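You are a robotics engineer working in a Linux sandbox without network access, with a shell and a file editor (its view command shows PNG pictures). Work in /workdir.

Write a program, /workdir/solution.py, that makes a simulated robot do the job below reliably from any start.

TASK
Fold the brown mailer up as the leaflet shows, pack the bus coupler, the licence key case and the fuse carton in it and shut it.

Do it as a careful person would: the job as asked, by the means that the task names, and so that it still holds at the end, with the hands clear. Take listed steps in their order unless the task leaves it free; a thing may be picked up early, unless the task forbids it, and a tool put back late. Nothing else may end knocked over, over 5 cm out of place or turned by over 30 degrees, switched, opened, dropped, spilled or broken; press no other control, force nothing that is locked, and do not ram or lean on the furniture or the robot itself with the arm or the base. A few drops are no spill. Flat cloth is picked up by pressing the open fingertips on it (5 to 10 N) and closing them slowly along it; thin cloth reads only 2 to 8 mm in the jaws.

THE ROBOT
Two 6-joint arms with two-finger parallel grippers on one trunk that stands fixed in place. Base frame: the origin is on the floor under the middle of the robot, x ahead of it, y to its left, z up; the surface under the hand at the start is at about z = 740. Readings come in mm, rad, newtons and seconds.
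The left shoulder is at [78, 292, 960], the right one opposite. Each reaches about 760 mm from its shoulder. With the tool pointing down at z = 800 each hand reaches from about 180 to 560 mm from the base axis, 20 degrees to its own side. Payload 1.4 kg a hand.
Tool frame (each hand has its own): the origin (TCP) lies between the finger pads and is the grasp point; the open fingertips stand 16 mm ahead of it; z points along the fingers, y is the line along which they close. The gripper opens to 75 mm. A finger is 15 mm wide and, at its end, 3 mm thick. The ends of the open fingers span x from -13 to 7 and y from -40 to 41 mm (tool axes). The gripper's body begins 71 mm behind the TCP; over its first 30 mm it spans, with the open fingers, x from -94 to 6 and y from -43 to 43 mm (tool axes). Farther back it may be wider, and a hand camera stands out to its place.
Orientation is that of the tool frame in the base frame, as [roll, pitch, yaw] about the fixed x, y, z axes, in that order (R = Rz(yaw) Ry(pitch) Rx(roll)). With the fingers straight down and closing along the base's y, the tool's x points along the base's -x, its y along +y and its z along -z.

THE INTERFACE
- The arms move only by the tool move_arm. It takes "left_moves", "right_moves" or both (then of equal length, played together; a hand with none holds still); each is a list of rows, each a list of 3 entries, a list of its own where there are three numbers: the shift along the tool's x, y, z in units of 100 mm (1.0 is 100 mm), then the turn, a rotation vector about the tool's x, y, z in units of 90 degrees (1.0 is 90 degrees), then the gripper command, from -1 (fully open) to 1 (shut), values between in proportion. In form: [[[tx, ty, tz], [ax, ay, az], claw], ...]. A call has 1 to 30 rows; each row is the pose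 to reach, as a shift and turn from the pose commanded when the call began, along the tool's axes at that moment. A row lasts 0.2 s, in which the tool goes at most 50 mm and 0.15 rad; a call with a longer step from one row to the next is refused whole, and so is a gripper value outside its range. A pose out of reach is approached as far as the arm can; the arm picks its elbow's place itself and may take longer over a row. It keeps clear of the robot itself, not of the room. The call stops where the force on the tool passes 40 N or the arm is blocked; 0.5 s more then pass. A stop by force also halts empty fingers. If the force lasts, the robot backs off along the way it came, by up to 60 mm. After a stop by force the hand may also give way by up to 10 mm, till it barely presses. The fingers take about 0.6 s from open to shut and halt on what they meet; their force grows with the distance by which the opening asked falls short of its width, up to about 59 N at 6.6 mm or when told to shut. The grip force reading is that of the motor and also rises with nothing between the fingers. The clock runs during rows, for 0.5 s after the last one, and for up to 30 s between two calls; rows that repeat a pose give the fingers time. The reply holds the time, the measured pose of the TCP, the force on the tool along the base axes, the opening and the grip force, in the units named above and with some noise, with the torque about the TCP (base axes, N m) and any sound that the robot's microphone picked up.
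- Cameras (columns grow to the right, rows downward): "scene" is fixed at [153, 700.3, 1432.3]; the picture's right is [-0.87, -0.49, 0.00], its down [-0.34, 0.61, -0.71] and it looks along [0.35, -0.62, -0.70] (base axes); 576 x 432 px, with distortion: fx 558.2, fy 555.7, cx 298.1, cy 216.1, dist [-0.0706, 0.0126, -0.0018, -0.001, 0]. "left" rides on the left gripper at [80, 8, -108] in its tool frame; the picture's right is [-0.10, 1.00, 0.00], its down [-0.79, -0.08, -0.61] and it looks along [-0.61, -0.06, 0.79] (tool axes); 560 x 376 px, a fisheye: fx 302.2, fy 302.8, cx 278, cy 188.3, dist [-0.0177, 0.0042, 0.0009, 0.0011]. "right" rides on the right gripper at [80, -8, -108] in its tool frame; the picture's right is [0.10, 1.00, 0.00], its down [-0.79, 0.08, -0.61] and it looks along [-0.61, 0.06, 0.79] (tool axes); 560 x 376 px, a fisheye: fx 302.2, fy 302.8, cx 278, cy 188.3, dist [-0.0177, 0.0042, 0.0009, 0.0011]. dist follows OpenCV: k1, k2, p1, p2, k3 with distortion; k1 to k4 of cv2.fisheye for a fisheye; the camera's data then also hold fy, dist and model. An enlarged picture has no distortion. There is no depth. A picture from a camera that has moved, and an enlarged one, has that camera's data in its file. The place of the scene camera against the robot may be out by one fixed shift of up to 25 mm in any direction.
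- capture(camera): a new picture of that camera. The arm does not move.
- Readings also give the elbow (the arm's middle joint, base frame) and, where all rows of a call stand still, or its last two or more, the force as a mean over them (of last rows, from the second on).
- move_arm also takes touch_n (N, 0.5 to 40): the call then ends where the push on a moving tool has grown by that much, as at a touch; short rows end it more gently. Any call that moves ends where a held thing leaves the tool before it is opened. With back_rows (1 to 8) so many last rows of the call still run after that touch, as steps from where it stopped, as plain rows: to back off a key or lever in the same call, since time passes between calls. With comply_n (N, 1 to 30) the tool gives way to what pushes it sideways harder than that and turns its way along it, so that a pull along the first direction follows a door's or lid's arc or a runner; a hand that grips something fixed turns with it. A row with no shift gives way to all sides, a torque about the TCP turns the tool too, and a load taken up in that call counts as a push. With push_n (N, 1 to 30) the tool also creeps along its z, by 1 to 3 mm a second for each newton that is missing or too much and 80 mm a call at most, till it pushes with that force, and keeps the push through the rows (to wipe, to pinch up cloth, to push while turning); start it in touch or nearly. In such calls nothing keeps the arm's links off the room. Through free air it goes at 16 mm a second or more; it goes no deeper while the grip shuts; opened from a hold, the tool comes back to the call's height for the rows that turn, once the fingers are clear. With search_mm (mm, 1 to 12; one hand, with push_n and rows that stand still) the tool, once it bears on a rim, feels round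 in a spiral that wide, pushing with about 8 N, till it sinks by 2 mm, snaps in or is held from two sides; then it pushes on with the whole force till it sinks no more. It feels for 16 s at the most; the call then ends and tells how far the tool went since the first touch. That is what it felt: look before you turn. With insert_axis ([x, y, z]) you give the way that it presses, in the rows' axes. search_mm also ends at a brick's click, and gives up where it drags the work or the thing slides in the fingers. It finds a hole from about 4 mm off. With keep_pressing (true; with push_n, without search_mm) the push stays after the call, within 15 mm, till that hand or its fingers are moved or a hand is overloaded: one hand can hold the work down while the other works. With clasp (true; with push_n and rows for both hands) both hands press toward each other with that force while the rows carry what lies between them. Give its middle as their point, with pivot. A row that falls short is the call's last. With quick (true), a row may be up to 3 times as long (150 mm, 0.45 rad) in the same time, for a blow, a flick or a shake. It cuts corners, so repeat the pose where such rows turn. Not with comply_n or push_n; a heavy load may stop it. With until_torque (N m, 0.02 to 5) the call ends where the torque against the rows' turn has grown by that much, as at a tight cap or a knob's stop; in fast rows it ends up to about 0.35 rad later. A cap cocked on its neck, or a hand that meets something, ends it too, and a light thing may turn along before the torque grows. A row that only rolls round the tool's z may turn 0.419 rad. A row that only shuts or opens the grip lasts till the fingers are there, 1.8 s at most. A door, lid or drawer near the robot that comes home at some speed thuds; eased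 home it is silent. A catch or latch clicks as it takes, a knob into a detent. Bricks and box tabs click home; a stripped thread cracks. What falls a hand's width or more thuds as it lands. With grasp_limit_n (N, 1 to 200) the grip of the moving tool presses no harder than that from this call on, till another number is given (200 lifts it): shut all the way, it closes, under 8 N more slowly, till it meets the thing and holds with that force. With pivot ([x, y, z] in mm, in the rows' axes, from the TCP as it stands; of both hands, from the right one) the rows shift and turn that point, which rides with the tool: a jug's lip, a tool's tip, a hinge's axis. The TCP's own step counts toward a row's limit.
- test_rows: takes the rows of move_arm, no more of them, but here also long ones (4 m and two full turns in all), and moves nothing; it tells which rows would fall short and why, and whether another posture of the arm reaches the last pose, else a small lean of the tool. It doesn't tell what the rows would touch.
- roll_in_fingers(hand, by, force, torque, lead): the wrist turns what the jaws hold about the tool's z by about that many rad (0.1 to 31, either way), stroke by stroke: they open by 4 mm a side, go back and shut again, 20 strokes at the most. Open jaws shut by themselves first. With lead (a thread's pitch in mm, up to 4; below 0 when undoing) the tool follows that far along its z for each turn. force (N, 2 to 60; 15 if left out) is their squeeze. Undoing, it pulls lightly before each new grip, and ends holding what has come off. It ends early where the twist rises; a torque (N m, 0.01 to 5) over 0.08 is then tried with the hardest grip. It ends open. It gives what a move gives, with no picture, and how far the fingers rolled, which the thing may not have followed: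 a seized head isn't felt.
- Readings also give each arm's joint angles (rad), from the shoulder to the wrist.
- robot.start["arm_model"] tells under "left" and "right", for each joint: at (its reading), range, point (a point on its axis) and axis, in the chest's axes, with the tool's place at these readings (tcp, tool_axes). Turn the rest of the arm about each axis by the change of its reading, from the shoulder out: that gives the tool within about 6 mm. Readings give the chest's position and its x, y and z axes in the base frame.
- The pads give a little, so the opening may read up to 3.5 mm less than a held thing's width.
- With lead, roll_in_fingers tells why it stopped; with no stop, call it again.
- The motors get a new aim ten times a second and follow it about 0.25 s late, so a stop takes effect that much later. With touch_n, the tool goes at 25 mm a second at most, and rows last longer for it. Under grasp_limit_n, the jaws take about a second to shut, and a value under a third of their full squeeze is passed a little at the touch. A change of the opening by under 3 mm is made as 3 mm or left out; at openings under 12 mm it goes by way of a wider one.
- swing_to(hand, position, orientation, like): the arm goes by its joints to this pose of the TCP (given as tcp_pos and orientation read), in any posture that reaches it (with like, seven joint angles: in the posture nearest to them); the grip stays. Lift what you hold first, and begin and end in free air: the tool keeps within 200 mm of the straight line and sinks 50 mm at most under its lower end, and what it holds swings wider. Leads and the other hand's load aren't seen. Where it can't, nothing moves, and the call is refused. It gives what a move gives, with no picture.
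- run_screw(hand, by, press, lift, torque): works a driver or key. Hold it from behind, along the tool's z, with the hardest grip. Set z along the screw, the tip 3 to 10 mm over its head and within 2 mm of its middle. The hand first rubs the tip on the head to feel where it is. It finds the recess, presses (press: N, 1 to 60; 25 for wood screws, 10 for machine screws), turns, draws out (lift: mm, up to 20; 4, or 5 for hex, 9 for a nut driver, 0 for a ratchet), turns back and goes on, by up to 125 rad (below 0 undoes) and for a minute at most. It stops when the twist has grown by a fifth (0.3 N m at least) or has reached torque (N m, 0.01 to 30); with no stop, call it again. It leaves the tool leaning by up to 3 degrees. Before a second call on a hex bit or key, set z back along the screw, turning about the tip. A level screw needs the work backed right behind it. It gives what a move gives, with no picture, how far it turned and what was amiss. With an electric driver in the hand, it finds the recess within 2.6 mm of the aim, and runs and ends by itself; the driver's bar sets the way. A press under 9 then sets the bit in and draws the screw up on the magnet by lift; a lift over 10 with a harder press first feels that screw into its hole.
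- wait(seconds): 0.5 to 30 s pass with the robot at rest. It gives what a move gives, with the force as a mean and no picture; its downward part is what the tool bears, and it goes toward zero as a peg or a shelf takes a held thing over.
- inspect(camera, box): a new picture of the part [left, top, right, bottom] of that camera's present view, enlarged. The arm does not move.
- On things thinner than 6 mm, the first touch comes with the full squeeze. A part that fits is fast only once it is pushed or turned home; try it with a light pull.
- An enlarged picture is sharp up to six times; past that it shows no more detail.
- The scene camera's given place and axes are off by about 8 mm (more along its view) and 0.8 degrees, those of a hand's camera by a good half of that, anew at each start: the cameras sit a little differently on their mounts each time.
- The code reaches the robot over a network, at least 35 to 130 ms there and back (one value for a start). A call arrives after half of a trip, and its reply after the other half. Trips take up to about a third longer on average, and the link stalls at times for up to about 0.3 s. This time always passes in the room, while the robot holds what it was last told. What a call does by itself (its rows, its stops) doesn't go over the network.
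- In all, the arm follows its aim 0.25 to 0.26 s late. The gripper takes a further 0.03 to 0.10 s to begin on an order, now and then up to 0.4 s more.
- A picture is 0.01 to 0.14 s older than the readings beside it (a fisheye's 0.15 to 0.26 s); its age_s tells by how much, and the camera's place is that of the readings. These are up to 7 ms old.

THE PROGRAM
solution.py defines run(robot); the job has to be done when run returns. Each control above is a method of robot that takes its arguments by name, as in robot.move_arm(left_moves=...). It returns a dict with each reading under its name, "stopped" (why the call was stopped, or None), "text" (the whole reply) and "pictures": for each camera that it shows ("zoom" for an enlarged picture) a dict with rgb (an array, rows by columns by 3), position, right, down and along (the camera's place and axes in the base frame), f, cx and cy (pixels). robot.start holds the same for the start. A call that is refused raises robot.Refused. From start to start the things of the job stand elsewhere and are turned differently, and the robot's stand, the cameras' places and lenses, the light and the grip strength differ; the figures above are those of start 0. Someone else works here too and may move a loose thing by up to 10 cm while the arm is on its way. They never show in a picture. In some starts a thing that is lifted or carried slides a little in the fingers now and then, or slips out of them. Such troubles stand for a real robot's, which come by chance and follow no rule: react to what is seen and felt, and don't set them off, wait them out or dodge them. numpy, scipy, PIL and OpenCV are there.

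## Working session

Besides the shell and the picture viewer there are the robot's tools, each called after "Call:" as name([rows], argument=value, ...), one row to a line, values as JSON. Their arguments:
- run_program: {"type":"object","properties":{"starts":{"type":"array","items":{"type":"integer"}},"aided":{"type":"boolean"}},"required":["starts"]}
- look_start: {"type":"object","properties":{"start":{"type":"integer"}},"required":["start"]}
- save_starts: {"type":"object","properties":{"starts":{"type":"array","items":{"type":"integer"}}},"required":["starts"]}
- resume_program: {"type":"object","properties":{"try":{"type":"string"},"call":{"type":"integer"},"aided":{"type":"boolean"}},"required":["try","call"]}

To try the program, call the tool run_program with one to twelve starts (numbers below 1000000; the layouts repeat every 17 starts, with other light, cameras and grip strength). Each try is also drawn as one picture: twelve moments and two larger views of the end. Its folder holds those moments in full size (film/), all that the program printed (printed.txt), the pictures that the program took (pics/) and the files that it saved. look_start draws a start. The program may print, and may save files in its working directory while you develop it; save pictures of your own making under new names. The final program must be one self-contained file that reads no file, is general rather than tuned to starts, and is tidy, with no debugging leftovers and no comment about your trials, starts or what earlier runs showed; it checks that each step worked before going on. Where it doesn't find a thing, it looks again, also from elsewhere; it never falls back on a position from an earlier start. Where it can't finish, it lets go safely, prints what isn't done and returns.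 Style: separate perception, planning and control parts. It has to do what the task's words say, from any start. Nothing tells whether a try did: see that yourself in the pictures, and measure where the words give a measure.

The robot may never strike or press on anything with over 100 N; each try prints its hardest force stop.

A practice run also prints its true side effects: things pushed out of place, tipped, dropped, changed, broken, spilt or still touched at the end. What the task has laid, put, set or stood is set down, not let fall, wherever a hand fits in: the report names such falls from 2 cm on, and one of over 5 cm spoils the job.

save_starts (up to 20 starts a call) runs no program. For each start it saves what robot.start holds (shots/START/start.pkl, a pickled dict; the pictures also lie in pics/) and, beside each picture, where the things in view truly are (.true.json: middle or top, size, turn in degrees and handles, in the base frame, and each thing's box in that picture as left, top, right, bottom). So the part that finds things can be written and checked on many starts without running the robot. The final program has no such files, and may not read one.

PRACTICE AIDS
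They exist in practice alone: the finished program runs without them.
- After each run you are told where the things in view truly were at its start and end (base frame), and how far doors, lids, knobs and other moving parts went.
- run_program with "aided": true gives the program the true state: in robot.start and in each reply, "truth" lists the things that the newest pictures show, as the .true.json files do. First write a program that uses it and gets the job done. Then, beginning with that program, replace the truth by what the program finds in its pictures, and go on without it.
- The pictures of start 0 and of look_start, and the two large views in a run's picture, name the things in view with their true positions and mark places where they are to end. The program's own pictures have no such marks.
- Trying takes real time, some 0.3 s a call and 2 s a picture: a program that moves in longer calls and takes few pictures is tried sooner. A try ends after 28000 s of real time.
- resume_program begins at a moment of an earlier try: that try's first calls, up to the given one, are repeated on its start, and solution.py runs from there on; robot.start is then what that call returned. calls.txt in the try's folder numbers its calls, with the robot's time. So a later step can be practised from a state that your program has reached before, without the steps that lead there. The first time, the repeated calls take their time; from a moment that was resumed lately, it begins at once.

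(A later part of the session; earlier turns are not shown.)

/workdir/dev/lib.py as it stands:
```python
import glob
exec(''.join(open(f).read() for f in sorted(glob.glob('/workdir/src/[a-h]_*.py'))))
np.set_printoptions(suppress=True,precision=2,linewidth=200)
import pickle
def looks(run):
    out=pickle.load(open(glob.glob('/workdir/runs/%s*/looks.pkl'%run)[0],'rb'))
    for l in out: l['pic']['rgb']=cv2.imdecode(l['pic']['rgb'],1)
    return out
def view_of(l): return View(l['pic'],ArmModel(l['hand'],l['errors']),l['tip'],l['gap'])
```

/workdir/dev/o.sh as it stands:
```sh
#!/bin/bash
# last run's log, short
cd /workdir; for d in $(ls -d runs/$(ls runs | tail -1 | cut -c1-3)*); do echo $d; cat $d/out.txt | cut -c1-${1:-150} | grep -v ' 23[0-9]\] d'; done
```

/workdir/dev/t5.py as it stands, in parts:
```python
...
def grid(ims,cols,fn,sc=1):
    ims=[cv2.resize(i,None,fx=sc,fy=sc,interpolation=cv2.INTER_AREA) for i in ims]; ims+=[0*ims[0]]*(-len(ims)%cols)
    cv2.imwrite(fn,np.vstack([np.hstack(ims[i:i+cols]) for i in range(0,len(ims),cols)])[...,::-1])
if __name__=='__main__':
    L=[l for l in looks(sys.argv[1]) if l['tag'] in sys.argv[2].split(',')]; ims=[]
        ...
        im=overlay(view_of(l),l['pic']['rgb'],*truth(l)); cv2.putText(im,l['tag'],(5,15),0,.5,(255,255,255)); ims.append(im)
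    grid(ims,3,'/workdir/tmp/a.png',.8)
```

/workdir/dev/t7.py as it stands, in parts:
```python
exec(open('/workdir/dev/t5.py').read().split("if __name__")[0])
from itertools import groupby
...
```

Call:
run_program(starts=[1,2,3,5,6,7], aided=true)

```text
start 1: the program ran to its end; ended at 781 s after 366 calls; force stops 0; side effects: none; picture: runs/079_start1/film.png
truly, at the start (base frame, mm): brown mailer middle [427.0, 135.0, 741.0], turned 88.0 degrees; bus coupler middle [369.0, -219.0, 748.0], turned 3.0 degrees; brown mailer inside top [423.0, 135.0, 743.0], turned 88.0 degrees; licence key case middle [609.0, -133.0, 748.0], turned -153.0 degrees; fuse carton middle [476.0, 418.0, 748.0], turned 94.0 degrees; brown mailer right back ear middle [345.0, 246.0, 741.0], turned to 0.0 degrees (shut 90.0, open 0.0); brown mailer right lid wing middle [258.0, 244.0, 741.0], turned to 0.0 degrees (shut 90.0, open 0.0); brown mailer back wall middle [339.0, 138.0, 741.0], turned to -0.0 degrees (shut 90.0, open 0.0); brown mailer lid middle [254.0, 141.0, 741.0], turned to -0.0 degrees (shut 90.0, open 0.0); brown mailer right outer wall middle [430.0, 259.0, 741.0], turned to -0.0 degrees (shut 90.0, open 0.0); brown mailer right wall top middle [432.0, 298.0, 741.0], turned to -0.0 degrees (shut 90.0, open 0.0); brown mailer right inner wall middle [433.0, 336.0, 741.0], turned to -0.0 degrees (shut 90.0, open 0.0); brown mailer left lid wing middle [252.0, 38.0, 741.0], turned to 0.0 degrees (shut 90.0, open 0.0); brown mailer left back ear middle [338.0, 30.0, 741.0], turned to 0.0 degrees (shut 90.0, open 0.0); brown mailer tuck flap middle [173.0, 143.0, 741.0], turned to -0.0 degrees (shut 90.0, open 0.0); brown mailer right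 front ear middle [515.0, 240.0, 741.0], turned to -0.0 degrees (shut 90.0, open 0.0)
truly, at the end (base frame, mm): brown mailer middle [400.0, 2.0, 741.0], turned -90.0 degrees; bus coupler middle [301.0, -210.0, 748.0], turned 4.0 degrees; brown mailer inside top [404.0, 2.0, 743.0], turned -90.0 degrees; licence key case middle [633.0, -203.0, 748.0], turned -154.0 degrees; fuse carton middle [557.0, 404.0, 748.0], turned 93.0 degrees; earplugs middle [252.0, -460.0, 762.0], turned -90.0 degrees; folded blue t-shirt middle [446.0, -412.0, 771.0], turned -89.0 degrees; folded blue t-shirt middle [448.0, -408.0, 750.0], turned -91.0 degrees; brown mailer right lid wing middle [462.0, -102.0, 861.0], turned to 0.0 degrees (shut 90.0, open 0.0); brown mailer right wall top middle [399.0, -84.0, 812.0], turned to 92.2 degrees (shut 90.0, open 0.0); brown mailer left lid wing middle [463.0, 104.0, 861.0], turned to -0.4 degrees (shut 90.0, open 0.0); brown mailer left wall top middle [400.0, 87.0, 812.0], turned to 90.7 degrees (shut 90.0, open 0.0); brown mailer right front ear middle [369.0, -83.0, 776.0], turned to 89.4 degrees (shut 90.0, open 0.0); brown mailer right outer wall middle [399.0, -87.0, 777.0], turned to 89.6 degrees (shut 90.0, open 0.0); brown mailer left outer wall middle [400.0, 90.0, 777.0], turned to 89.6 degrees (shut 90.0, open 0.0); brown mailer right inner wall middle [399.0, -80.0, 778.0], turned to 87.2 degrees (shut 90.0, open 0.0)
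truly, parts that move: brown mailer right back ear turns from 90 (shut) to 0 (open) degrees: 0 at the start, -24.5 to 144.6 on the way, 89.4 at the end; brown mailer right lid wing turns from 90 (shut) to 0 (open) degrees: 0 at the start, 0 to 0.1 on the way, 0 at the end; brown mailer back wall turns from 90 (shut) to 0 (open) degrees: -0 at the start, -0 to 145.5 on the way, 84.7 at the end; brown mailer lid turns from 90 (shut) to 0 (open) degrees: -0 at the start, -6.3 to 14.3 on the way, 0 at the end; brown mailer right outer wall turns from 90 (shut) to 0 (open) degrees: -0 at the start, -0 to 90.3 on the way, 89.6 at the end; brown mailer right wall top turns from 90 (shut) to 0 (open) degrees: -0 at the start, -0.1 to 94.7 on the way, 92.2 at the end; brown mailer right inner wall turns from 90 (shut) to 0 (open) degrees: -0 at the start, -0 to 108.3 on the way, 87.2 at the end; brown mailer left lid wing turns from 90 (shut) to 0 (open) degrees: 0 at the start, -0.4 to 0.3 on the way, -0.4 at the end

start 2: the program ran to its end; ended at 1014 s after 460 calls; force stops 1, the hardest at 40 N; side effects: none; picture: runs/079_start2/film.png
truly, at the start (base frame, mm): brown mailer middle [455.0, 53.0, 741.0], turned -71.0 degrees; bus coupler middle [284.0, -161.0, 748.0], turned 84.0 degrees; brown mailer inside top [459.0, 54.0, 743.0], turned -71.0 degrees; licence key case middle [553.0, -258.0, 748.0], turned 91.0 degrees; fuse carton middle [521.0, 296.0, 748.0], turned -171.0 degrees; brown mailer left front ear middle [339.0, 126.0, 741.0], turned to -0.0 degrees (shut 90.0, open 0.0); brown mailer right front ear middle [410.0, -77.0, 741.0], turned to -0.0 degrees (shut 90.0, open 0.0); brown mailer left outer wall middle [414.0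, 170.0, 741.0], turned to -0.0 degrees (shut 90.0, open 0.0); brown mailer left wall top middle [401.0, 206.0, 741.0], turned to -0.0 degrees (shut 90.0, open 0.0); brown mailer front wall middle [373.0, 24.0, 741.0], turned to 0.0 degrees (shut 90.0, open 0.0); brown mailer left inner wall middle [389.0, 242.0, 741.0], turned to -0.0 degrees (shut 90.0, open 0.0); brown mailer right outer wall middle [496.0, -64.0, 741.0], turned to -0.0 degrees (shut 90.0, open 0.0); brown mailer right wall top middle [509.0, -101.0, 741.0], turned to -0.0 degrees (shut 90.0, open 0.0); brown mailer left back ear middle [500.0, 183.0, 741.0], turned to 0.0 degrees (shut 90.0, open 0.0); brown mailer right inner wall middle [521.0, -137.0, 741.0], turned to -0.0 degrees (shut 90.0, open 0.0); brown mailer back wall middle [537.0, 81.0, 741.0], turned to -0.0 degrees (shut 90.0, open 0.0)
truly, at the end (base frame, mm): brown mailer middle [381.0, 0.0, 741.0], turned -92.0 degrees; bus coupler middle [379.0, -6.0, 751.0], turned 90.0 degrees; licence key case middle [376.0, -10.0, 767.0], turned -90.0 degrees; fuse carton middle [372.0, 2.0, 783.0], turned 88.0 degrees; earplugs middle [302.0, -510.0, 762.0], turned -90.0 degrees; brown mailer right wall top middle [378.0, -86.0, 813.0], turned to 90.1 degrees (shut 90.0, open 0.0); brown mailer left wall top middle [383.0, 85.0, 812.0], turned to 92.0 degrees (shut 90.0, open 0.0); brown mailer right front ear middle [346.0, -85.0, 778.0], turned to 89.4 degrees (shut 90.0, open 0.0); brown mailer left front ear middle [351.0, 86.0, 778.0], turned to 89.4 degrees (shut 90.0, open 0.0); brown mailer right outer wall middle [378.0, -89.0, 777.0], turned to 89.6 degrees (shut 90.0, open 0.0); brown mailer left outer wall middle [383.0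, 88.0, 777.0], turned to 89.6 degrees (shut 90.0, open 0.0); brown mailer right lid wing middle [381.0, -78.0, 784.0], turned to 89.5 degrees (shut 90.0, open 0.0); brown mailer right inner wall middle [378.0, -82.0, 778.0], turned to 89.3 degrees (shut 90.0, open 0.0); folded blue t-shirt middle [496.0, -462.0, 771.0], turned -89.0 degrees; brown mailer left lid wing middle [385.0, 77.0, 784.0], turned to 89.2 degrees (shut 90.0, open 0.0); brown mailer left inner wall middle [383.0, 81.0, 778.0], turned to 87.4 degrees (shut 90.0, open 0.0)
truly, parts that move: brown mailer left front ear turns from 90 (shut) to 0 (open) degrees: -0 at the start, -7.9 to 156.7 on the way, 89.4 at the end; brown mailer right front ear turns from 90 (shut) to 0 (open) degrees: -0 at the start, -7.9 to 149.7 on the way, 89.4 at the end; brown mailer left outer wall turns from 90 (shut) to 0 (open) degrees: -0 at the start, -0.1 to 90.4 on the way, 89.6 at the end; brown mailer left wall top turns from 90 (shut) to 0 (open) degrees: -0 at the start, -0 to 93.3 on the way, 92 at the end; brown mailer front wall turns from 90 (shut) to 0 (open) degrees: 0 at the start, 0 to 138.9 on the way, 83.8 at the end; brown mailer left inner wall turns from 90 (shut) to 0 (open) degrees: -0 at the start, -0 to 107.3 on the way, 87.4 at the end; brown mailer right outer wall turns from 90 (shut) to 0 (open) degrees: -0 at the start, -0 to 90.3 on the way, 89.6 at the end; brown mailer right wall top turns from 90 (shut) to 0 (open) degrees: -0 at the start, -0.1 to 95.2 on the way, 90.1 at the end

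start 3: the program ran to its end; ended at 792 s after 384 calls; force stops 1, the hardest at 40 N; side effects: none; picture: runs/079_start3/film.png
truly, at the start (base frame, mm): brown mailer middle [353.0, 79.0, 741.0], turned -114.0 degrees; bus coupler middle [523.0, -154.0, 748.0], turned 22.0 degrees; brown mailer inside top [357.0, 78.0, 743.0], turned -114.0 degrees; licence key case middle [311.0, -207.0, 748.0], turned -157.0 degrees; fuse carton middle [613.0, 320.0, 748.0], turned -33.0 degrees; brown mailer right inner wall middle [271.0, -104.0, 741.0], turned to -0.0 degrees (shut 90.0, open 0.0); brown mailer right wall top middle [286.0, -69.0, 741.0], turned to -0.0 degrees (shut 90.0, open 0.0); brown mailer right outer wall middle [302.0, -34.0, 741.0], turned to -0.0 degrees (shut 90.0, open 0.0); brown mailer front wall middle [274.0, 115.0, 741.0], turned to 0.0 degrees (shut 90.0, open 0.0); brown mailer right back ear middle [387.0, -54.0, 741.0], turned to 0.0 degrees (shut 90.0, open 0.0); brown mailer left front ear middle [319.0, 213.0, 741.0], turned to -0.0 degrees (shut 90.0, open 0.0); brown mailer left outer wall middle [404.0, 193.0, 741.0], turned to -0.0 degrees (shut 90.0, open 0.0); brown mailer right front ear middle [231.0, 16.0, 741.0], turned to -0.0 degrees (shut 90.0, open 0.0); brown mailer right lid wing middle [467.0, -85.0, 741.0], turned to 0.0 degrees (shut 90.0, open 0.0); brown mailer back wall middle [433.0, 44.0, 741.0], turned to -0.0 degrees (shut 90.0, open 0.0); brown mailer left wall top middle [420.0, 228.0, 741.0], turned to -0.0 degrees (shut 90.0, open 0.0)
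truly, at the end (base frame, mm): brown mailer middle [388.0, -6.0, 741.0], turned -92.0 degrees; bus coupler middle [382.0, -10.0, 751.0], turned 88.0 degrees; brown mailer inside top [392.0, -7.0, 743.0], turned -92.0 degrees; licence key case middle [287.0, -303.0, 748.0], turned -157.0 degrees; fuse carton middle [613.0, 320.0, 748.0], turned -33.0 degrees; brown mailer right lid wing middle [449.0, -112.0, 861.0], turned to 0.1 degrees (shut 90.0, open 0.0); earplugs middle [302.0, -560.0, 762.0], turned -90.0 degrees; brown mailer right wall top middle [385.0, -92.0, 812.0], turned to 90.7 degrees (shut 90.0, open 0.0); brown mailer left lid wing middle [457.0, 94.0, 861.0], turned to -0.9 degrees (shut 90.0, open 0.0); brown mailer left wall top middle [392.0, 79.0, 813.0], turned to 89.7 degrees (shut 90.0, open 0.0); brown mailer right front ear middle [355.0, -90.0, 777.0], turned to 89.4 degrees (shut 90.0, open 0.0); brown mailer right outer wall middle [385.0, -95.0, 777.0], turned to 89.6 degrees (shut 90.0, open 0.0); brown mailer left outer wall middle [392.0, 82.0, 777.0], turned to 89.6 degrees (shut 90.0, open 0.0); brown mailer right inner wall middle [385.0, -88.0, 778.0], turned to 88.7 degrees (shut 90.0, open 0.0); brown mailer left inner wall middle [391.0, 75.0, 778.0], turned to 89.7 degrees (shut 90.0, open 0.0); brown mailer right back ear middle [418.0, -93.0, 778.0], turned to 89.4 degrees (shut 90.0, open 0.0)
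truly, parts that move: brown mailer right inner wall turns from 90 (shut) to 0 (open) degrees: -0 at the start, -0.1 to 111.4 on the way, 88.7 at the end; brown mailer right wall top turns from 90 (shut) to 0 (open) degrees: -0 at the start, -0 to 91.9 on the way, 90.7 at the end; brown mailer right outer wall turns from 90 (shut) to 0 (open) degrees: -0 at the start, -0 to 90.3 on the way, 89.6 at the end; brown mailer front wall turns from 90 (shut) to 0 (open) degrees: 0 at the start, 0 to 140.4 on the way, 87.4 at the end; brown mailer right back ear turns from 90 (shut) to 0 (open) degrees: 0 at the start, -22.4 to 142.9 on the way, 89.4 at the end; brown mailer left front ear turns from 90 (shut) to 0 (open) degrees: -0 at the start, -11 to 156.8 on the way, 89.4 at the end; brown mailer left outer wall turns from 90 (shut) to 0 (open) degrees: -0 at the start, -0 to 90.4 on the way, 89.6 at the end; brown mailer right front ear turns from 90 (shut) to 0 (open) degrees: -0 at the start, -11 to 150.9 on the way, 89.4 at the end

start 5: the program ran to its end; ended at 1071 s after 510 calls; force stops 0; side effects: none; picture: runs/079_start5/film.png
truly, at the start (base frame, mm): brown mailer middle [418.0, 129.0, 741.0], turned -155.0 degrees; bus coupler middle [353.0, -191.0, 748.0], turned 147.0 degrees; brown mailer inside top [420.0, 126.0, 743.0], turned -155.0 degrees; licence key case middle [563.0, -192.0, 748.0], turned 76.0 degrees; fuse carton middle [636.0, 337.0, 748.0], turned -41.0 degrees; brown mailer front wall middle [381.0, 208.0, 741.0], turned to 0.0 degrees (shut 90.0, open 0.0); brown mailer right front ear middle [284.0, 160.0, 741.0], turned to -0.0 degrees (shut 90.0, open 0.0); brown mailer right outer wall middle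 [306.0, 76.0, 741.0], turned to -0.0 degrees (shut 90.0, open 0.0); brown mailer right inner wall middle [237.0, 43.0, 741.0], turned to -0.0 degrees (shut 90.0, open 0.0); brown mailer left front ear middle [479.0, 253.0, 741.0], turned to -0.0 degrees (shut 90.0, open 0.0); brown mailer right back ear middle [358.0, 6.0, 741.0], turned to 0.0 degrees (shut 90.0, open 0.0); brown mailer right lid wing middle [399.0, -70.0, 741.0], turned to 0.0 degrees (shut 90.0, open 0.0); brown mailer right wall top middle [271.0, 60.0, 741.0], turned to -0.0 degrees (shut 90.0, open 0.0); brown mailer left outer wall middle [530.0, 183.0, 741.0], turned to -0.0 degrees (shut 90.0, open 0.0); brown mailer back wall middle [456.0, 51.0, 741.0], turned to -0.0 degrees (shut 90.0, open 0.0); brown mailer left wall top middle [565.0, 199.0, 741.0], turned to -0.0 degrees (shut 90.0, open 0.0)
truly, at the end (base frame, mm): brown mailer middle [387.0, 2.0, 741.0], turned -91.0 degrees; bus coupler middle [384.0, -5.0, 751.0], turned -92.0 degrees; licence key case middle [381.0, -4.0, 767.0], turned 88.0 degrees; fuse carton middle [382.0, 11.0, 783.0], turned -92.0 degrees; earplugs middle [302.0, -460.0, 762.0], turned -90.0 degrees; brown mailer right wall top middle [386.0, -83.0, 812.0], turned to 91.6 degrees (shut 90.0, open 0.0); brown mailer left wall top middle [388.0, 87.0, 813.0], turned to 89.5 degrees (shut 90.0, open 0.0); folded blue t-shirt middle [495.0, -412.0, 771.0], turned -89.0 degrees; brown mailer right front ear middle [353.0, -83.0, 778.0], turned to 89.4 degrees (shut 90.0, open 0.0); brown mailer left front ear middle [355.0, 88.0, 778.0], turned to 89.4 degrees (shut 90.0, open 0.0); brown mailer right outer wall middle [386.0, -86.0, 777.0], turned to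 89.6 degrees (shut 90.0, open 0.0); folded blue t-shirt middle [498.0, -408.0, 750.0], turned -91.0 degrees; brown mailer right lid wing middle [388.0, -75.0, 784.0], turned to 89.2 degrees (shut 90.0, open 0.0); brown mailer left outer wall middle [388.0, 91.0, 777.0], turned to 89.6 degrees (shut 90.0, open 0.0); brown mailer right inner wall middle [386.0, -79.0, 778.0], turned to 87.8 degrees (shut 90.0, open 0.0); brown mailer left lid wing middle [390.0, 80.0, 784.0], turned to 89.2 degrees (shut 90.0, open 0.0)
truly, parts that move: brown mailer front wall turns from 90 (shut) to 0 (open) degrees: 0 at the start, 0 to 138.7 on the way, 83.6 at the end; brown mailer right front ear turns from 90 (shut) to 0 (open) degrees: -0 at the start, -7.5 to 153.1 on the way, 89.4 at the end; brown mailer right outer wall turns from 90 (shut) to 0 (open) degrees: -0 at the start, -0 to 90.3 on the way, 89.6 at the end; brown mailer right inner wall turns from 90 (shut) to 0 (open) degrees: -0 at the start, -0.1 to 107.8 on the way, 87.8 at the end; brown mailer left front ear turns from 90 (shut) to 0 (open) degrees: -0 at the start, -7.5 to 153.3 on the way, 89.4 at the end; brown mailer right back ear turns from 90 (shut) to 0 (open) degrees: 0 at the start, -25.9 to 143.7 on the way, 89.5 at the end; brown mailer right lid wing turns from 90 (shut) to 0 (open) degrees: 0 at the start, 0 to 148.6 on the way, 89.2 at the end; brown mailer right wall top turns from 90 (shut) to 0 (open) degrees: -0 at the start, -0 to 96.6 on the way, 91.6 at the end

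start 6: the program ran to its end; ended at 1010 s after 465 calls; force stops 0; side effects: none; picture: runs/079_start6/film.png
truly, at the start (base frame, mm): brown mailer middle [346.0, 41.0, 741.0], turned -66.0 degrees; bus coupler middle [350.0, -237.0, 748.0], turned -165.0 degrees; brown mailer inside top [350.0, 43.0, 743.0], turned -66.0 degrees; licence key case middle [571.0, -109.0, 748.0], turned 35.0 degrees; fuse carton middle [446.0, 302.0, 748.0], turned 32.0 degrees; brown mailer left back ear middle [380.0, 174.0, 741.0], turned to 0.0 degrees (shut 90.0, open 0.0); brown mailer left wall top middle [279.0, 190.0, 741.0], turned to -0.0 degrees (shut 90.0, open 0.0); brown mailer left outer wall middle [295.0, 154.0, 741.0], turned to -0.0 degrees (shut 90.0, open 0.0); brown mailer left inner wall middle [264.0, 224.0, 741.0], turned to -0.0 degrees (shut 90.0, open 0.0); brown mailer right inner wall middle [428.0, -142.0, 741.0], turned to -0.0 degrees (shut 90.0, open 0.0); brown mailer right wall top middle [413.0, -107.0, 741.0], turned to -0.0 degrees (shut 90.0, open 0.0); brown mailer right front ear middle [312.0, -92.0, 741.0], turned to -0.0 degrees (shut 90.0, open 0.0); brown mailer right outer wall middle [397.0, -72.0, 741.0], turned to -0.0 degrees (shut 90.0, open 0.0); brown mailer left lid wing middle [460.0, 205.0, 741.0], turned to 0.0 degrees (shut 90.0, open 0.0); brown mailer left front ear middle [224.0, 104.0, 741.0], turned to -0.0 degrees (shut 90.0, open 0.0); brown mailer back wall middle [425.0, 77.0, 741.0], turned to -0.0 degrees (shut 90.0, open 0.0)
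truly, at the end (base frame, mm): brown mailer middle [372.0, 7.0, 741.0], turned -90.0 degrees; bus coupler middle [366.0, 1.0, 751.0], turned -88.0 degrees; brown mailer inside top [376.0, 7.0, 743.0], turned -90.0 degrees; licence key case middle [364.0, -8.0, 767.0], turned 90.0 degrees; fuse carton middle [378.0, -4.0, 783.0], turned -90.0 degrees; earplugs middle [252.0, -510.0, 762.0], turned -90.0 degrees; brown mailer left wall top middle [372.0, 92.0, 813.0], turned to 88.4 degrees (shut 90.0, open 0.0); folded blue t-shirt middle [445.0, -462.0, 771.0], turned -89.0 degrees; brown mailer right wall top middle [371.0, -78.0, 812.0], turned to 93.5 degrees (shut 90.0, open 0.0); brown mailer left front ear middle [339.0, 92.0, 778.0], turned to 89.4 degrees (shut 90.0, open 0.0); brown mailer right front ear middle [339.0, -78.0, 778.0], turned to 89.4 degrees (shut 90.0, open 0.0); folded blue t-shirt middle [448.0, -458.0, 750.0], turned -91.0 degrees; brown mailer left outer wall middle [372.0, 95.0, 777.0], turned to 89.6 degrees (shut 90.0, open 0.0); brown mailer left lid wing middle [374.0, 84.0, 784.0], turned to 89.2 degrees (shut 90.0, open 0.0); brown mailer left inner wall middle [372.0, 88.0, 778.0], turned to 91.0 degrees (shut 90.0, open 0.0); brown mailer right outer wall middle [371.0, -82.0, 777.0], turned to 89.6 degrees (shut 90.0, open 0.0)
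truly, parts that move: brown mailer left back ear turns from 90 (shut) to 0 (open) degrees: 0 at the start, -25.4 to 150.7 on the way, 89.5 at the end; brown mailer left wall top turns from 90 (shut) to 0 (open) degrees: -0 at the start, -0 to 94.3 on the way, 88.4 at the end; brown mailer left outer wall turns from 90 (shut) to 0 (open) degrees: -0 at the start, -0.2 to 90.4 on the way, 89.6 at the end; brown mailer left inner wall turns from 90 (shut) to 0 (open) degrees: -0 at the start, -0 to 110.9 on the way, 91 at the end; brown mailer right inner wall turns from 90 (shut) to 0 (open) degrees: -0 at the start, -0.1 to 106 on the way, 85.9 at the end; brown mailer right wall top turns from 90 (shut) to 0 (open) degrees: -0 at the start, -0.1 to 96.1 on the way, 93.5 at the end; brown mailer right front ear turns from 90 (shut) to 0 (open) degrees: -0 at the start, -9.1 to 154.5 on the way, 89.4 at the end; brown mailer right outer wall turns from 90 (shut) to 0 (open) degrees: -0 at the start, -0 to 90.3 on the way, 89.6 at the end

start 7: the program ran to its end; ended at 943 s after 452 calls; force stops 1, the hardest at 40 N; side effects: none; picture: runs/079_start7/film.png
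truly, at the start (base frame, mm): brown mailer middle [434.0, -3.0, 741.0], turned -60.0 degrees; bus coupler middle [349.0, -296.0, 748.0], turned 136.0 degrees; brown mailer inside top [438.0, -1.0, 743.0], turned -60.0 degrees; licence key case middle [646.0, -298.0, 748.0], turned -129.0 degrees; fuse carton middle [598.0, 267.0, 748.0], turned -44.0 degrees; brown mailer left front ear middle [306.0, 48.0, 741.0], turned to -0.0 degrees (shut 90.0, open 0.0); brown mailer left outer wall middle [373.0, 105.0, 741.0], turned to -0.0 degrees (shut 90.0, open 0.0); brown mailer left wall top middle [353.0, 138.0, 741.0], turned to -0.0 degrees (shut 90.0, open 0.0); brown mailer left inner wall middle [335.0, 171.0, 741.0], turned to -0.0 degrees (shut 90.0, open 0.0); brown mailer front wall middle [359.0, -46.0, 741.0], turned to 0.0 degrees (shut 90.0, open 0.0); brown mailer left back ear middle [455.0, 133.0, 741.0], turned to 0.0 degrees (shut 90.0, open 0.0); brown mailer right front ear middle [413.0, -139.0, 741.0], turned to -0.0 degrees (shut 90.0, open 0.0); brown mailer back wall middle [510.0, 40.0, 741.0], turned to -0.0 degrees (shut 90.0, open 0.0); brown mailer left lid wing middle [532.0, 172.0, 741.0], turned to 0.0 degrees (shut 90.0, open 0.0); brown mailer right outer wall middle [496.0, -111.0, 741.0], turned to -0.0 degrees (shut 90.0, open 0.0); brown mailer lid middle [584.0, 83.0, 741.0], turned to -0.0 degrees (shut 90.0, open 0.0)
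truly, at the end (base frame, mm): brown mailer middle [382.0, 3.0, 741.0], turned -92.0 degrees; bus coupler middle [376.0, -5.0, 751.0], turned -89.0 degrees; brown mailer inside top [386.0, 3.0, 743.0], turned -92.0 degrees; licence key case middle [375.0, -5.0, 767.0], turned -91.0 degrees; fuse carton middle [386.0, -5.0, 783.0], turned -89.0 degrees; brown mailer right wall top middle [379.0, -82.0, 813.0], turned to 90.2 degrees (shut 90.0, open 0.0); brown mailer left wall top middle [384.0, 88.0, 812.0], turned to 91.5 degrees (shut 90.0, open 0.0); brown mailer left front ear middle [352.0, 89.0, 778.0], turned to 89.4 degrees (shut 90.0, open 0.0); brown mailer right front ear middle [346.0, -81.0, 778.0], turned to 89.4 degrees (shut 90.0, open 0.0); earplugs middle [352.0, -560.0, 762.0], turned -90.0 degrees; brown mailer right outer wall middle [379.0, -85.0, 777.0], turned to 89.6 degrees (shut 90.0, open 0.0); brown mailer left outer wall middle [385.0, 92.0, 777.0], turned to 89.6 degrees (shut 90.0, open 0.0); brown mailer right lid wing middle [381.0, -74.0, 784.0], turned to 89.3 degrees (shut 90.0, open 0.0); brown mailer right inner wall middle [379.0, -78.0, 778.0], turned to 89.2 degrees (shut 90.0, open 0.0); brown mailer left lid wing middle [386.0, 80.0, 784.0], turned to 89.2 degrees (shut 90.0, open 0.0); brown mailer left inner wall middle [384.0, 84.0, 778.0], turned to 87.9 degrees (shut 90.0, open 0.0)
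truly, parts that move: brown mailer left front ear turns from 90 (shut) to 0 (open) degrees: -0 at the start, -11.4 to 157.2 on the way, 89.4 at the end; brown mailer left outer wall turns from 90 (shut) to 0 (open) degrees: -0 at the start, -0.1 to 90.3 on the way, 89.6 at the end; brown mailer left wall top turns from 90 (shut) to 0 (open) degrees: -0 at the start, -0 to 94.1 on the way, 91.5 at the end; brown mailer left inner wall turns from 90 (shut) to 0 (open) degrees: -0 at the start, -0 to 111 on the way, 87.9 at the end; brown mailer front wall turns from 90 (shut) to 0 (open) degrees: 0 at the start, 0 to 140.6 on the way, 83.6 at the end; brown mailer left back ear turns from 90 (shut) to 0 (open) degrees: 0 at the start, -23.6 to 150.3 on the way, 89.5 at the end; brown mailer right front ear turns from 90 (shut) to 0 (open) degrees: -0 at the start, -11.4 to 150.9 on the way, 89.4 at the end; brown mailer back wall turns from 90 (shut) to 0 (open) degrees: -0 at the start, -0 to 145.2 on the way, 91.1 at the end
```

```bash
cd /workdir; dev/o.sh 170
```

```text
runs/079_start1
gauge [-0.7 -3.1  0.1]
[14, 2, 2, 2] Route(via=(426.7, 131.5, 177.8 deg), sideways=(390.0, 10.0, 90.0 deg), ahead=(395.0, 0.0, 0.0 deg)) {'bus coupler': (262.0, -219.0, 2.0 deg), 'licence key c
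== make_room 111 t=210
obs 135 r 401,10,93 e-0,-0,-1 B84/85 F1/0 L4/0
obs 158 r 401,13,93 e-1,0,-0 B64/70 F80/82 L16/0
obs 171 r 393,-3,0 e-1,-4,-1 B70/72 F90/88 L7/0
== raise_ends 171 t=362
obs 191 r 393,1,0 e-1,-0,-1 B63/63 F89/88 L-1/0 rbe87/85 rfe84/88
obs 219 l 392,1,0 e0,0,-0 B65/63 F90/88 L-2/0 lbe93/90 lfe88/90
== turn_in_ears 219 t=489
obs 246 l 397,-5,-1 e-0,-2,-0 B85/84 F88/88 L-1/-0 lo85/90 lt97/91 li91/88
obs 282 r 399,-2,-1 e-1,-1,-1 B86/85 F90/88 L-1/-0 ro89/90 rt89/92 ri89/87
== roll_sides 282 t=641
FAIL 366 <run_path>.Failure: the bus coupler could not be picked up [('script', 1912), ('stages', 1904), ('pack_things', 1785), ('pack', 1651), ('pick', 1627)]
runs/079_start2
gauge [-0.3 -0.4  0. ]
[14, 2, 2, 2, 2, 2] Route(via=(420.0, 52.9, 19.5 deg), sideways=(390.0, 10.0, 90.0 deg), ahead=(395.0, 0.0, 0.0 deg)) {'bus coupler': (290.0, -275.0, 82.0 deg), 'licence 
== make_room 125 t=252
obs 149 r 383,6,88 e-2,-1,0 B85/85 F1/0 L2/1
obs 172 r 382,7,88 e-3,-0,0 B67/70 F48/82 L10/1
obs 185 r 393,-5,0 e-1,-4,0 B71/73 F90/88 L8/1
== raise_ends 185 t=409
obs 205 r 393,-3,0 e-2,-1,0 B64/63 F90/88 L-1/1 rbe87/84 rfe81/88
obs 233 l 393,1,0 e-0,2,0 B66/64 F89/88 L-2/1 lbe94/89 lfe93/92
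== turn_in_ears 233 t=539
>> 249 Starting the left outer again, as stopped in row 2 (left hand): the force on the tool passed its limit at 40 N (the readings are from after the stop); the commande
let_go 249 stopped in row 2 (left hand): the force on the tool passed its limit at 40 N (the readings
obs 262 l 398,-4,-1 e-1,-1,0 B85/84 F89/87 L-1/0 lo87/90 lt97/93 li90/86
obs 297 r 393,-3,-1 e-1,-1,-0 B87/85 F91/89 L-2/0 ro89/90 rt99/91 ri86/88
== roll_sides 297 t=691
obs 323 r 391,-3,-3 e-1,-1,-0 B86/84 F91/89 L-3/-1
obs 345 r 391,-3,-3 e-2,-0,0 B85/84 F91/89 L-3/-1
obs 367 l 393,-2,-2 e1,1,1 B86/84 F89/89 L-3/-1
[-1.2 -4.5 11. ] [-4.1 -8.6 27. ] [-7.4  3.3 43. ]
== pack_things 367 t=817
obs 407 r 384,-2,-3 e-2,-1,0 B87/85 F91/89 L1/3 rw86/90 T73/72
obs 429 l 382,0,-1 e0,0,1 B90/89 F89/88 L1/2 lw88/89
== fold_flaps 429 t=955
obs 460 r 378,-2,-2 e-3,-1,0 B92/91 F86/84 L109/92 T66/88
== shut 460 t=1014
runs/079_start3
gauge [2.8 6.1 0.4]
[14, 2, 2, 2, 2] Route(via=(355.4, 85.6, -24.1 deg), sideways=(390.0, 10.0, 90.0 deg), ahead=(395.0, 0.0, 0.0 deg)) {'bus coupler': (532.0, -283.0, 22.0 deg), 'licence ke
== make_room 113 t=213
obs 137 r 374,7,83 e-1,-1,0 B85/84 F0/0 L2/2
obs 160 r 373,7,82 e-3,-2,-0 B69/70 F47/83 L1/2
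obs 173 r 392,-5,1 e-0,-4,0 B71/73 F90/89 L5/2
== raise_ends 173 t=363
obs 193 r 392,-2,0 e-1,-2,0 B63/62 F89/89 L1/2 rbe86/84 rfe88/89
obs 221 l 391,1,0 e-0,0,0 B65/64 F88/88 L0/2 lbe93/90 lfe92/92
== turn_in_ears 221 t=489
>> 238 Starting the left outer again, as stopped in row 1 (left hand): the force on the tool passed its limit at 40 N (the readings are from after the stop); the commande
let_go 238 stopped in row 1 (left hand): the force on the tool passed its limit at 40 N (the readings
obs 251 l 396,-4,-1 e-0,0,-0 B84/84 F88/88 L-1/1 lo87/90 lt100/90 li85/89
obs 278 r 392,-1,-0 e-1,-1,-1 B85/84 F91/90 L-0/1 ro89/90 rt89/91 ri89/89
== roll_sides 278 t=622
obs 304 r 390,-2,-2 e-1,-3,-1 B84/84 F89/87 L-2/0
FAIL 384 <run_path>.Failure: the licence key case could not be picked up [('script', 1912), ('stages', 1904), ('pack_things', 1785), ('pack', 1651), ('pick', 1627)]
runs/079_start5
gauge [ 3.1 -1.7 -1. ]
[14, 2, 2, 2, 2, 2] Route(via=(422.6, 126.6, -65.1 deg), sideways=(390.0, 10.0, 90.0 deg), ahead=(395.0, 0.0, 0.0 deg)) {'bus coupler': (282.0, -279.0, -34.0 deg), 'licen
== make_room 125 t=249
obs 149 r 380,7,87 e-1,-1,0 B84/85 F1/0 L2/-0
obs 172 r 379,9,87 e-2,-0,0 B70/71 F46/82 L1/-0
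obs 185 r 393,-1,1 e-0,-4,1 B70/72 F90/88 L7/-0
== raise_ends 185 t=400
obs 205 r 392,2,1 e-1,-1,1 B63/63 F89/88 L0/-0 rbe86/84 rfe84/90
obs 233 l 391,3,1 e0,-1,1 B65/64 F88/87 L-2/-0 lbe90/88 lfe89/90
== turn_in_ears 233 t=526
obs 261 l 396,-2,-0 e-0,-2,1 B85/85 F89/87 L-2/-1 lo87/90 lt96/91 li91/88
obs 297 r 398,-1,-0 e-1,-1,-0 B86/85 F89/88 L-2/-0 ro89/90 rt89/93 ri89/87
== roll_sides 297 t=679
obs 353 r 399,-0,-3 e-1,-1,0 B85/84 F89/88 L-3/-2
obs 385 r 399,0,-3 e-1,-1,0 B85/84 F89/88 L-3/-2
obs 417 l 400,0,-2 e0,-1,1 B85/84 F88/88 L-3/-2
[-6.2 -3.6 11. ] [-9.2 -3.6 27. ] [-8.7 13.4 43. ]
== pack_things 417 t=878
obs 457 r 391,1,-3 e-1,-2,0 B87/86 F88/88 L2/2 rw90/87 T68/69
obs 479 l 390,1,-2 e-0,-1,1 B90/89 F88/88 L2/2 lw89/87
== fold_flaps 479 t=1012
obs 510 r 389,-1,-2 e-1,-1,1 B92/91 F85/84 L111/92 T65/88
== shut 510 t=1071
runs/079_start6
gauge [15.3 -1.9  0.1]
[14, 2, 2, 2, 2] Route(via=(360.4, 38.6, 24.2 deg), sideways=(390.0, 10.0, 90.0 deg), ahead=(395.0, 0.0, 0.0 deg)) {'bus coupler': (293.0, -292.0, 14.0 deg), 'licence key
== make_room 123 t=236
obs 147 r 385,5,89 e-2,-2,0 B82/85 F1/0 L6/1
obs 170 r 385,7,89 e-3,-2,0 B72/71 F47/82 L-1/1
obs 183 r 393,-3,1 e-3,-4,-0 B72/74 F89/88 L5/1
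== raise_ends 183 t=390
obs 203 r 392,-1,1 e-3,-2,-1 B63/63 F89/88 L1/1 rbe87/85 rfe80/91
obs 231 l 391,2,1 e-2,1,-0 B65/63 F90/88 L-2/1 lbe91/89 lfe89/92
== turn_in_ears 231 t=519
obs 262 l 395,-3,-0 e-2,-1,-0 B86/85 F89/88 L-3/-0 lo87/90 lt96/90 li91/89
obs 293 r 396,-0,1 e-3,-2,-0 B86/85 F89/88 L-1/0 ro89/90 rt89/95 ri89/85
== roll_sides 293 t=673
obs 329 r 397,1,-2 e-2,-1,-0 B86/85 F88/87 L-2/-1
obs 351 r 398,0,-2 e-2,-2,-0 B86/85 F88/87 L-3/-1
obs 373 l 398,2,-1 e-1,-0,1 B85/85 F88/87 L-3/-1
[-18.9  -2.3  11. ] [-20.7 -12.4  27. ] [-5.8 -7.1 43. ]
== pack_things 373 t=813
obs 412 r 387,1,-2 e-2,-2,-1 B86/85 F88/87 L3/4 rw90/89 T69/69
obs 434 l 387,3,-1 e-1,-1,-0 B90/88 F88/88 L2/3 lw89/88
== fold_flaps 434 t=950
obs 465 r 384,3,-0 e-3,-2,-1 B92/91 F86/84 L111/92 T65/88
== shut 465 t=1010
runs/079_start7
gauge [-1.6 -1.5  0.1]
[14, 2, 2, 2] Route(via=(432.2, -4.0, 29.8 deg), sideways=(390.0, 10.0, 90.0 deg), ahead=(395.0, 0.0, 0.0 deg)) {'bus coupler': (345.0, -299.0, -46.0 deg), 'licence key c
== make_room 91 t=170
obs 115 r 380,2,85 e-1,1,1 B85/85 F1/0 L3/2
obs 138 r 379,3,84 e-1,-0,0 B64/70 F46/83 L16/2
obs 151 r 395,-3,1 e-1,-4,-0 B72/74 F90/88 L7/2
== raise_ends 151 t=319
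obs 171 r 395,-1,1 e-1,-1,-0 B63/63 F90/88 L2/2 rbe87/85 rfe88/89
obs 199 l 394,1,1 e-0,1,0 B66/64 F89/88 L-1/1 lbe95/88 lfe93/93
== turn_in_ears 199 t=444
>> 216 Starting the left outer again, as stopped in row 2 (left hand): the force on the tool passed its limit at 40 N (the readings are from after the stop); the commande
let_go 216 stopped in row 2 (left hand): the force on the tool passed its limit at 40 N (the readings
obs 229 l 400,-4,0 e-1,-1,0 B86/84 F89/87 L-2/1 lo86/90 lt97/93 li91/86
obs 256 r 394,0,1 e-0,-0,-1 B86/84 F91/90 L0/2 ro89/90 rt89/91 ri89/88
== roll_sides 256 t=577
obs 282 r 396,-1,-3 e-0,-1,-1 B86/84 F89/88 L-3/-0
obs 314 r 396,-0,-3 e-0,-1,-1 B85/84 F89/88 L-3/-0
obs 346 l 396,0,-3 e-1,-0,0 B85/84 F88/88 L-2/-0
[-1.9 -5.3 11. ] [-3.9 -5.4 27. ] [ 9.1 -5.8 43. ]
== pack_things 346 t=729
obs 385 r 383,-0,-3 e0,-1,-1 B88/85 F89/88 L0/3 rw88/90 T69/70
obs 407 l 379,3,-2 e-1,0,1 B90/90 F89/88 L2/2 lw92/89
== fold_flaps 407 t=860
FAIL 452 <run_path>.Failure: the mailer was not seen where and as it should be [('stages', 1904), ('shut', 1792), ('achieve', 1759), ('spy_observe', 1892), ('observe', 13
```

```bash
cd /workdir; cp -r src bak/src_079; cd dev; cat > t6.py <<'E'
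exec(open('/workdir/dev/t5.py').read().split("if __name__")[0])
ims=[]
for run in sys.argv[1].split(','):
  for l in eval('looks(run)[%s]'%sys.argv[2]):
    im=l['pic']['rgb'][:300,90:470].copy(); cv2.putText(im,'%s %d'%(run,l['n']),(5,15),0,.5,(255,255,255)); ims.append(im)
grid(ims,3,'/workdir/tmp/a.png',1.0)
E
python3 t6.py 079_start2,079_start7 -3:; python3 lg.py 079_start2 240 250 F,B,low,lwt,liw;  python3 lg.py 079_start3 229 239 F,B,low,lwt,liw; python3 lg.py 079_start5 240 253 F,B,low,lwt,liw
```

```text
240  l[-26 259 28] F[1 -1 -1] g0 r[-55 -48 56] F[-1 0 1] g3 | B=84 F=88 liw=-0 lwt=0 | [0 0] 0 tilt 11
241  l[-28 213 27] F[0 0 0] g0 r[-56 -48 57] F[0 0 1] g3 | B=84 F=88 liw=-0 low=0 lwt=0 | [0 0] 0 tilt 12
242  l[-28 213 27] F[-1 1 0] g0 r[-57 -40 45] F[ 0 0 -15] g3 | B=84 F=87 liw=7 low=12 lwt=7 | [1 1] 0 
243  l[-27 98 112] F[1 -2 0] g0 r[-57 -39 45] F[ 0 0 -15] g3 | B=84 F=87 liw=6 low=84 lwt=6 | [1 1] 0 
244  l[-16 79 32] F[0 0 -3] g29 r[-57 -39 45] F[ 0 0 -15] g3 | B=84 F=87 liw=63 low=90 lwt=93 | [1 1] 0 
245  l[20 80 27] F[2 1 -1] g29 r[-57 -39 45] F[ 0 0 -15] g3 | B=84 F=87 liw=66 low=90 lwt=93 | [2 0] -1 
246  l[22 85 29] F[1 1 1] g14 r[-56 -40 45] F[ 0 0 -15] g3 | B=84 F=87 liw=104 low=90 lwt=70 | [3 0] -2 
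247  l[22 85 29] F[2 1 -1] g13 r[-56 -39 45] F[ 0 0 -15] g3 | B=84 F=87 liw=105 low=90 lwt=70 | [3 0] -2 
248  l[17 88 19] F[10 -1 -27] g9 r[-56 -39 44] F[ 0 0 -15] g3 | B=84 F=87 liw=107 low=90 lwt=73 | [2 0] -2 
249  l[21 87 21] F[0 0 0] g13 r[-53 -37 47] F[0 0 0] g3 | B=84 F=87 liw=86 low=90 lwt=93 | [5 0] -2  click stopped
250  l[20 84 19] F[0 1 1] g33 r[-53 -37 47] F[0 0 0] g3 | B=84 F=87 liw=86 low=90 lwt=93 | [4 0] -2 
229  l[-26 212 27] F[-1 1 0] g0 r[-53 -49 56] F[-1 0 2] g2 | B=84 F=88 liw=-0 low=0 lwt=-0 | [0 0] 0 tilt 11
230  l[-26 213 27] F[-1 1 0] g0 r[-55 -40 44] F[ 1 0 -15] g2 | B=83 F=88 liw=7 low=12 lwt=7 | [1 1] 0 
231  l[-26 96 113] F[0 -1 -1] g0 r[-55 -40 44] F[ 1 0 -15] g2 | B=83 F=88 liw=6 low=84 lwt=6 | [1 1] 0 
232  l[-14 77 34] F[1 0 -4] g29 r[-55 -40 44] F[ 1 0 -15] g2 | B=83 F=88 liw=64 low=90 lwt=91 | [1 0] 0 
233  l[19 78 27] F[3 0 -2] g29 r[-55 -40 44] F[ 1 0 -15] g2 | B=84 F=88 liw=69 low=90 lwt=91 | [2 0] -1 
234  l[20 84 28] F[0 0 0] g13 r[-52 -39 46] F[0 0 0] g2 | B=84 F=88 liw=107 low=90 lwt=69 | [2 0] -1  stopped
235  l[20 85 28] F[1 1 0] g12 r[-55 -40 44] F[ 1 0 -15] g2 | B=84 F=88 liw=107 low=90 lwt=69 | [2 0] -1 
236  l[21 86 28] F[2 0 -1] g9 r[-55 -40 44] F[ 1 0 -15] g2 | B=84 F=88 liw=110 low=90 lwt=70 | [2 0] -1 
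237  l[18 89 20] F[ 9 -1 -29] g9 r[-55 -40 44] F[ 1 0 -15] g2 | B=84 F=88 liw=109 low=90 lwt=71 | [3 0] -1 
238  l[22 84 21] F[0 0 0] g13 r[-50 -38 47] F[0 0 0] g2 | B=84 F=87 liw=89 low=90 lwt=90 | [5 0] -2  click stopped
239  l[19 84 19] F[1 0 0] g33 r[-50 -38 47] F[0 0 0] g2 | B=84 F=87 liw=89 low=90 lwt=90 | [5 0] -1 
240  l[-30 257 29] F[1 -2 -1] g0 r[-52 -49 57] F[0 0 1] g3 | B=85 F=88 liw=0 lwt=0 | [0 0] 0 tilt 11
241  l[-30 211 27] F[0 0 0] g0 r[-52 -49 57] F[0 0 1] g3 | B=85 F=88 liw=0 low=0 lwt=0 | [0 0] 0 tilt 11
242  l[-30 211 27] F[0 0 0] g0 r[-53 -40 44] F[ 0 1 -15] g3 | B=84 F=88 liw=7 low=12 lwt=7 | [1 2] 0 
243  l[-29 95 112] F[0 -1 -1] g0 r[-53 -40 44] F[ 0 1 -15] g3 | B=84 F=88 liw=6 low=84 lwt=6 | [1 1] 0 
244  l[-16 75 33] F[0 0 -4] g29 r[-53 -41 44] F[ 0 1 -15] g3 | B=84 F=88 liw=60 low=90 lwt=94 | [1 1] 0 
245  l[18 77 27] F[2 1 -1] g29 r[-53 -40 44] F[ 0 1 -15] g3 | B=85 F=88 liw=65 low=89 lwt=95 | [2 1] -1 
246  l[20 82 29] F[0 0 0] g12 r[-51 -38 47] F[0 0 0] g3 | B=85 F=87 liw=108 low=90 lwt=69 | [2 1] -1  stopped
247  l[22 84 30] F[1 1 0] g14 r[-53 -41 44] F[ 0 1 -15] g3 | B=85 F=87 liw=106 low=90 lwt=70 | [2 1] -1 
248  l[22 84 30] F[2 1 -1] g9 r[-53 -41 44] F[ 0 1 -15] g3 | B=85 F=87 liw=111 low=90 lwt=69 | [3 1] -1 
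249  l[21 86 17] F[ 5 0 -23] g10 r[-52 -41 44] F[ 0 1 -15] g3 | B=85 F=87 liw=90 low=90 lwt=91 | [3 0] -1  click
250  l[21 85 17] F[ 5 0 -23] g13 r[-52 -41 44] F[ 0 1 -15] g3 | B=85 F=87 liw=87 low=90 lwt=92 | [3 0] -1 
251  l[24 85 23] F[-2 1 4] g13 r[-53 -41 44] F[ 0 1 -15] g3 | B=85 F=87 liw=88 low=90 lwt=91 | [3 1] -1 
252  l[25 86 24] F[-2 1 3] g30 r[-53 -41 44] F[ 0 1 -15] g3 | B=85 F=87 liw=88 low=90 lwt=91 | [3 1] -1 
253  l[-52 85 117] F[0 0 0] g30 r[-53 -41 44] F[ 0 1 -15] g3 | B=85 F=87 liw=88 low=90 lwt=91 | [3 1] -1 
```

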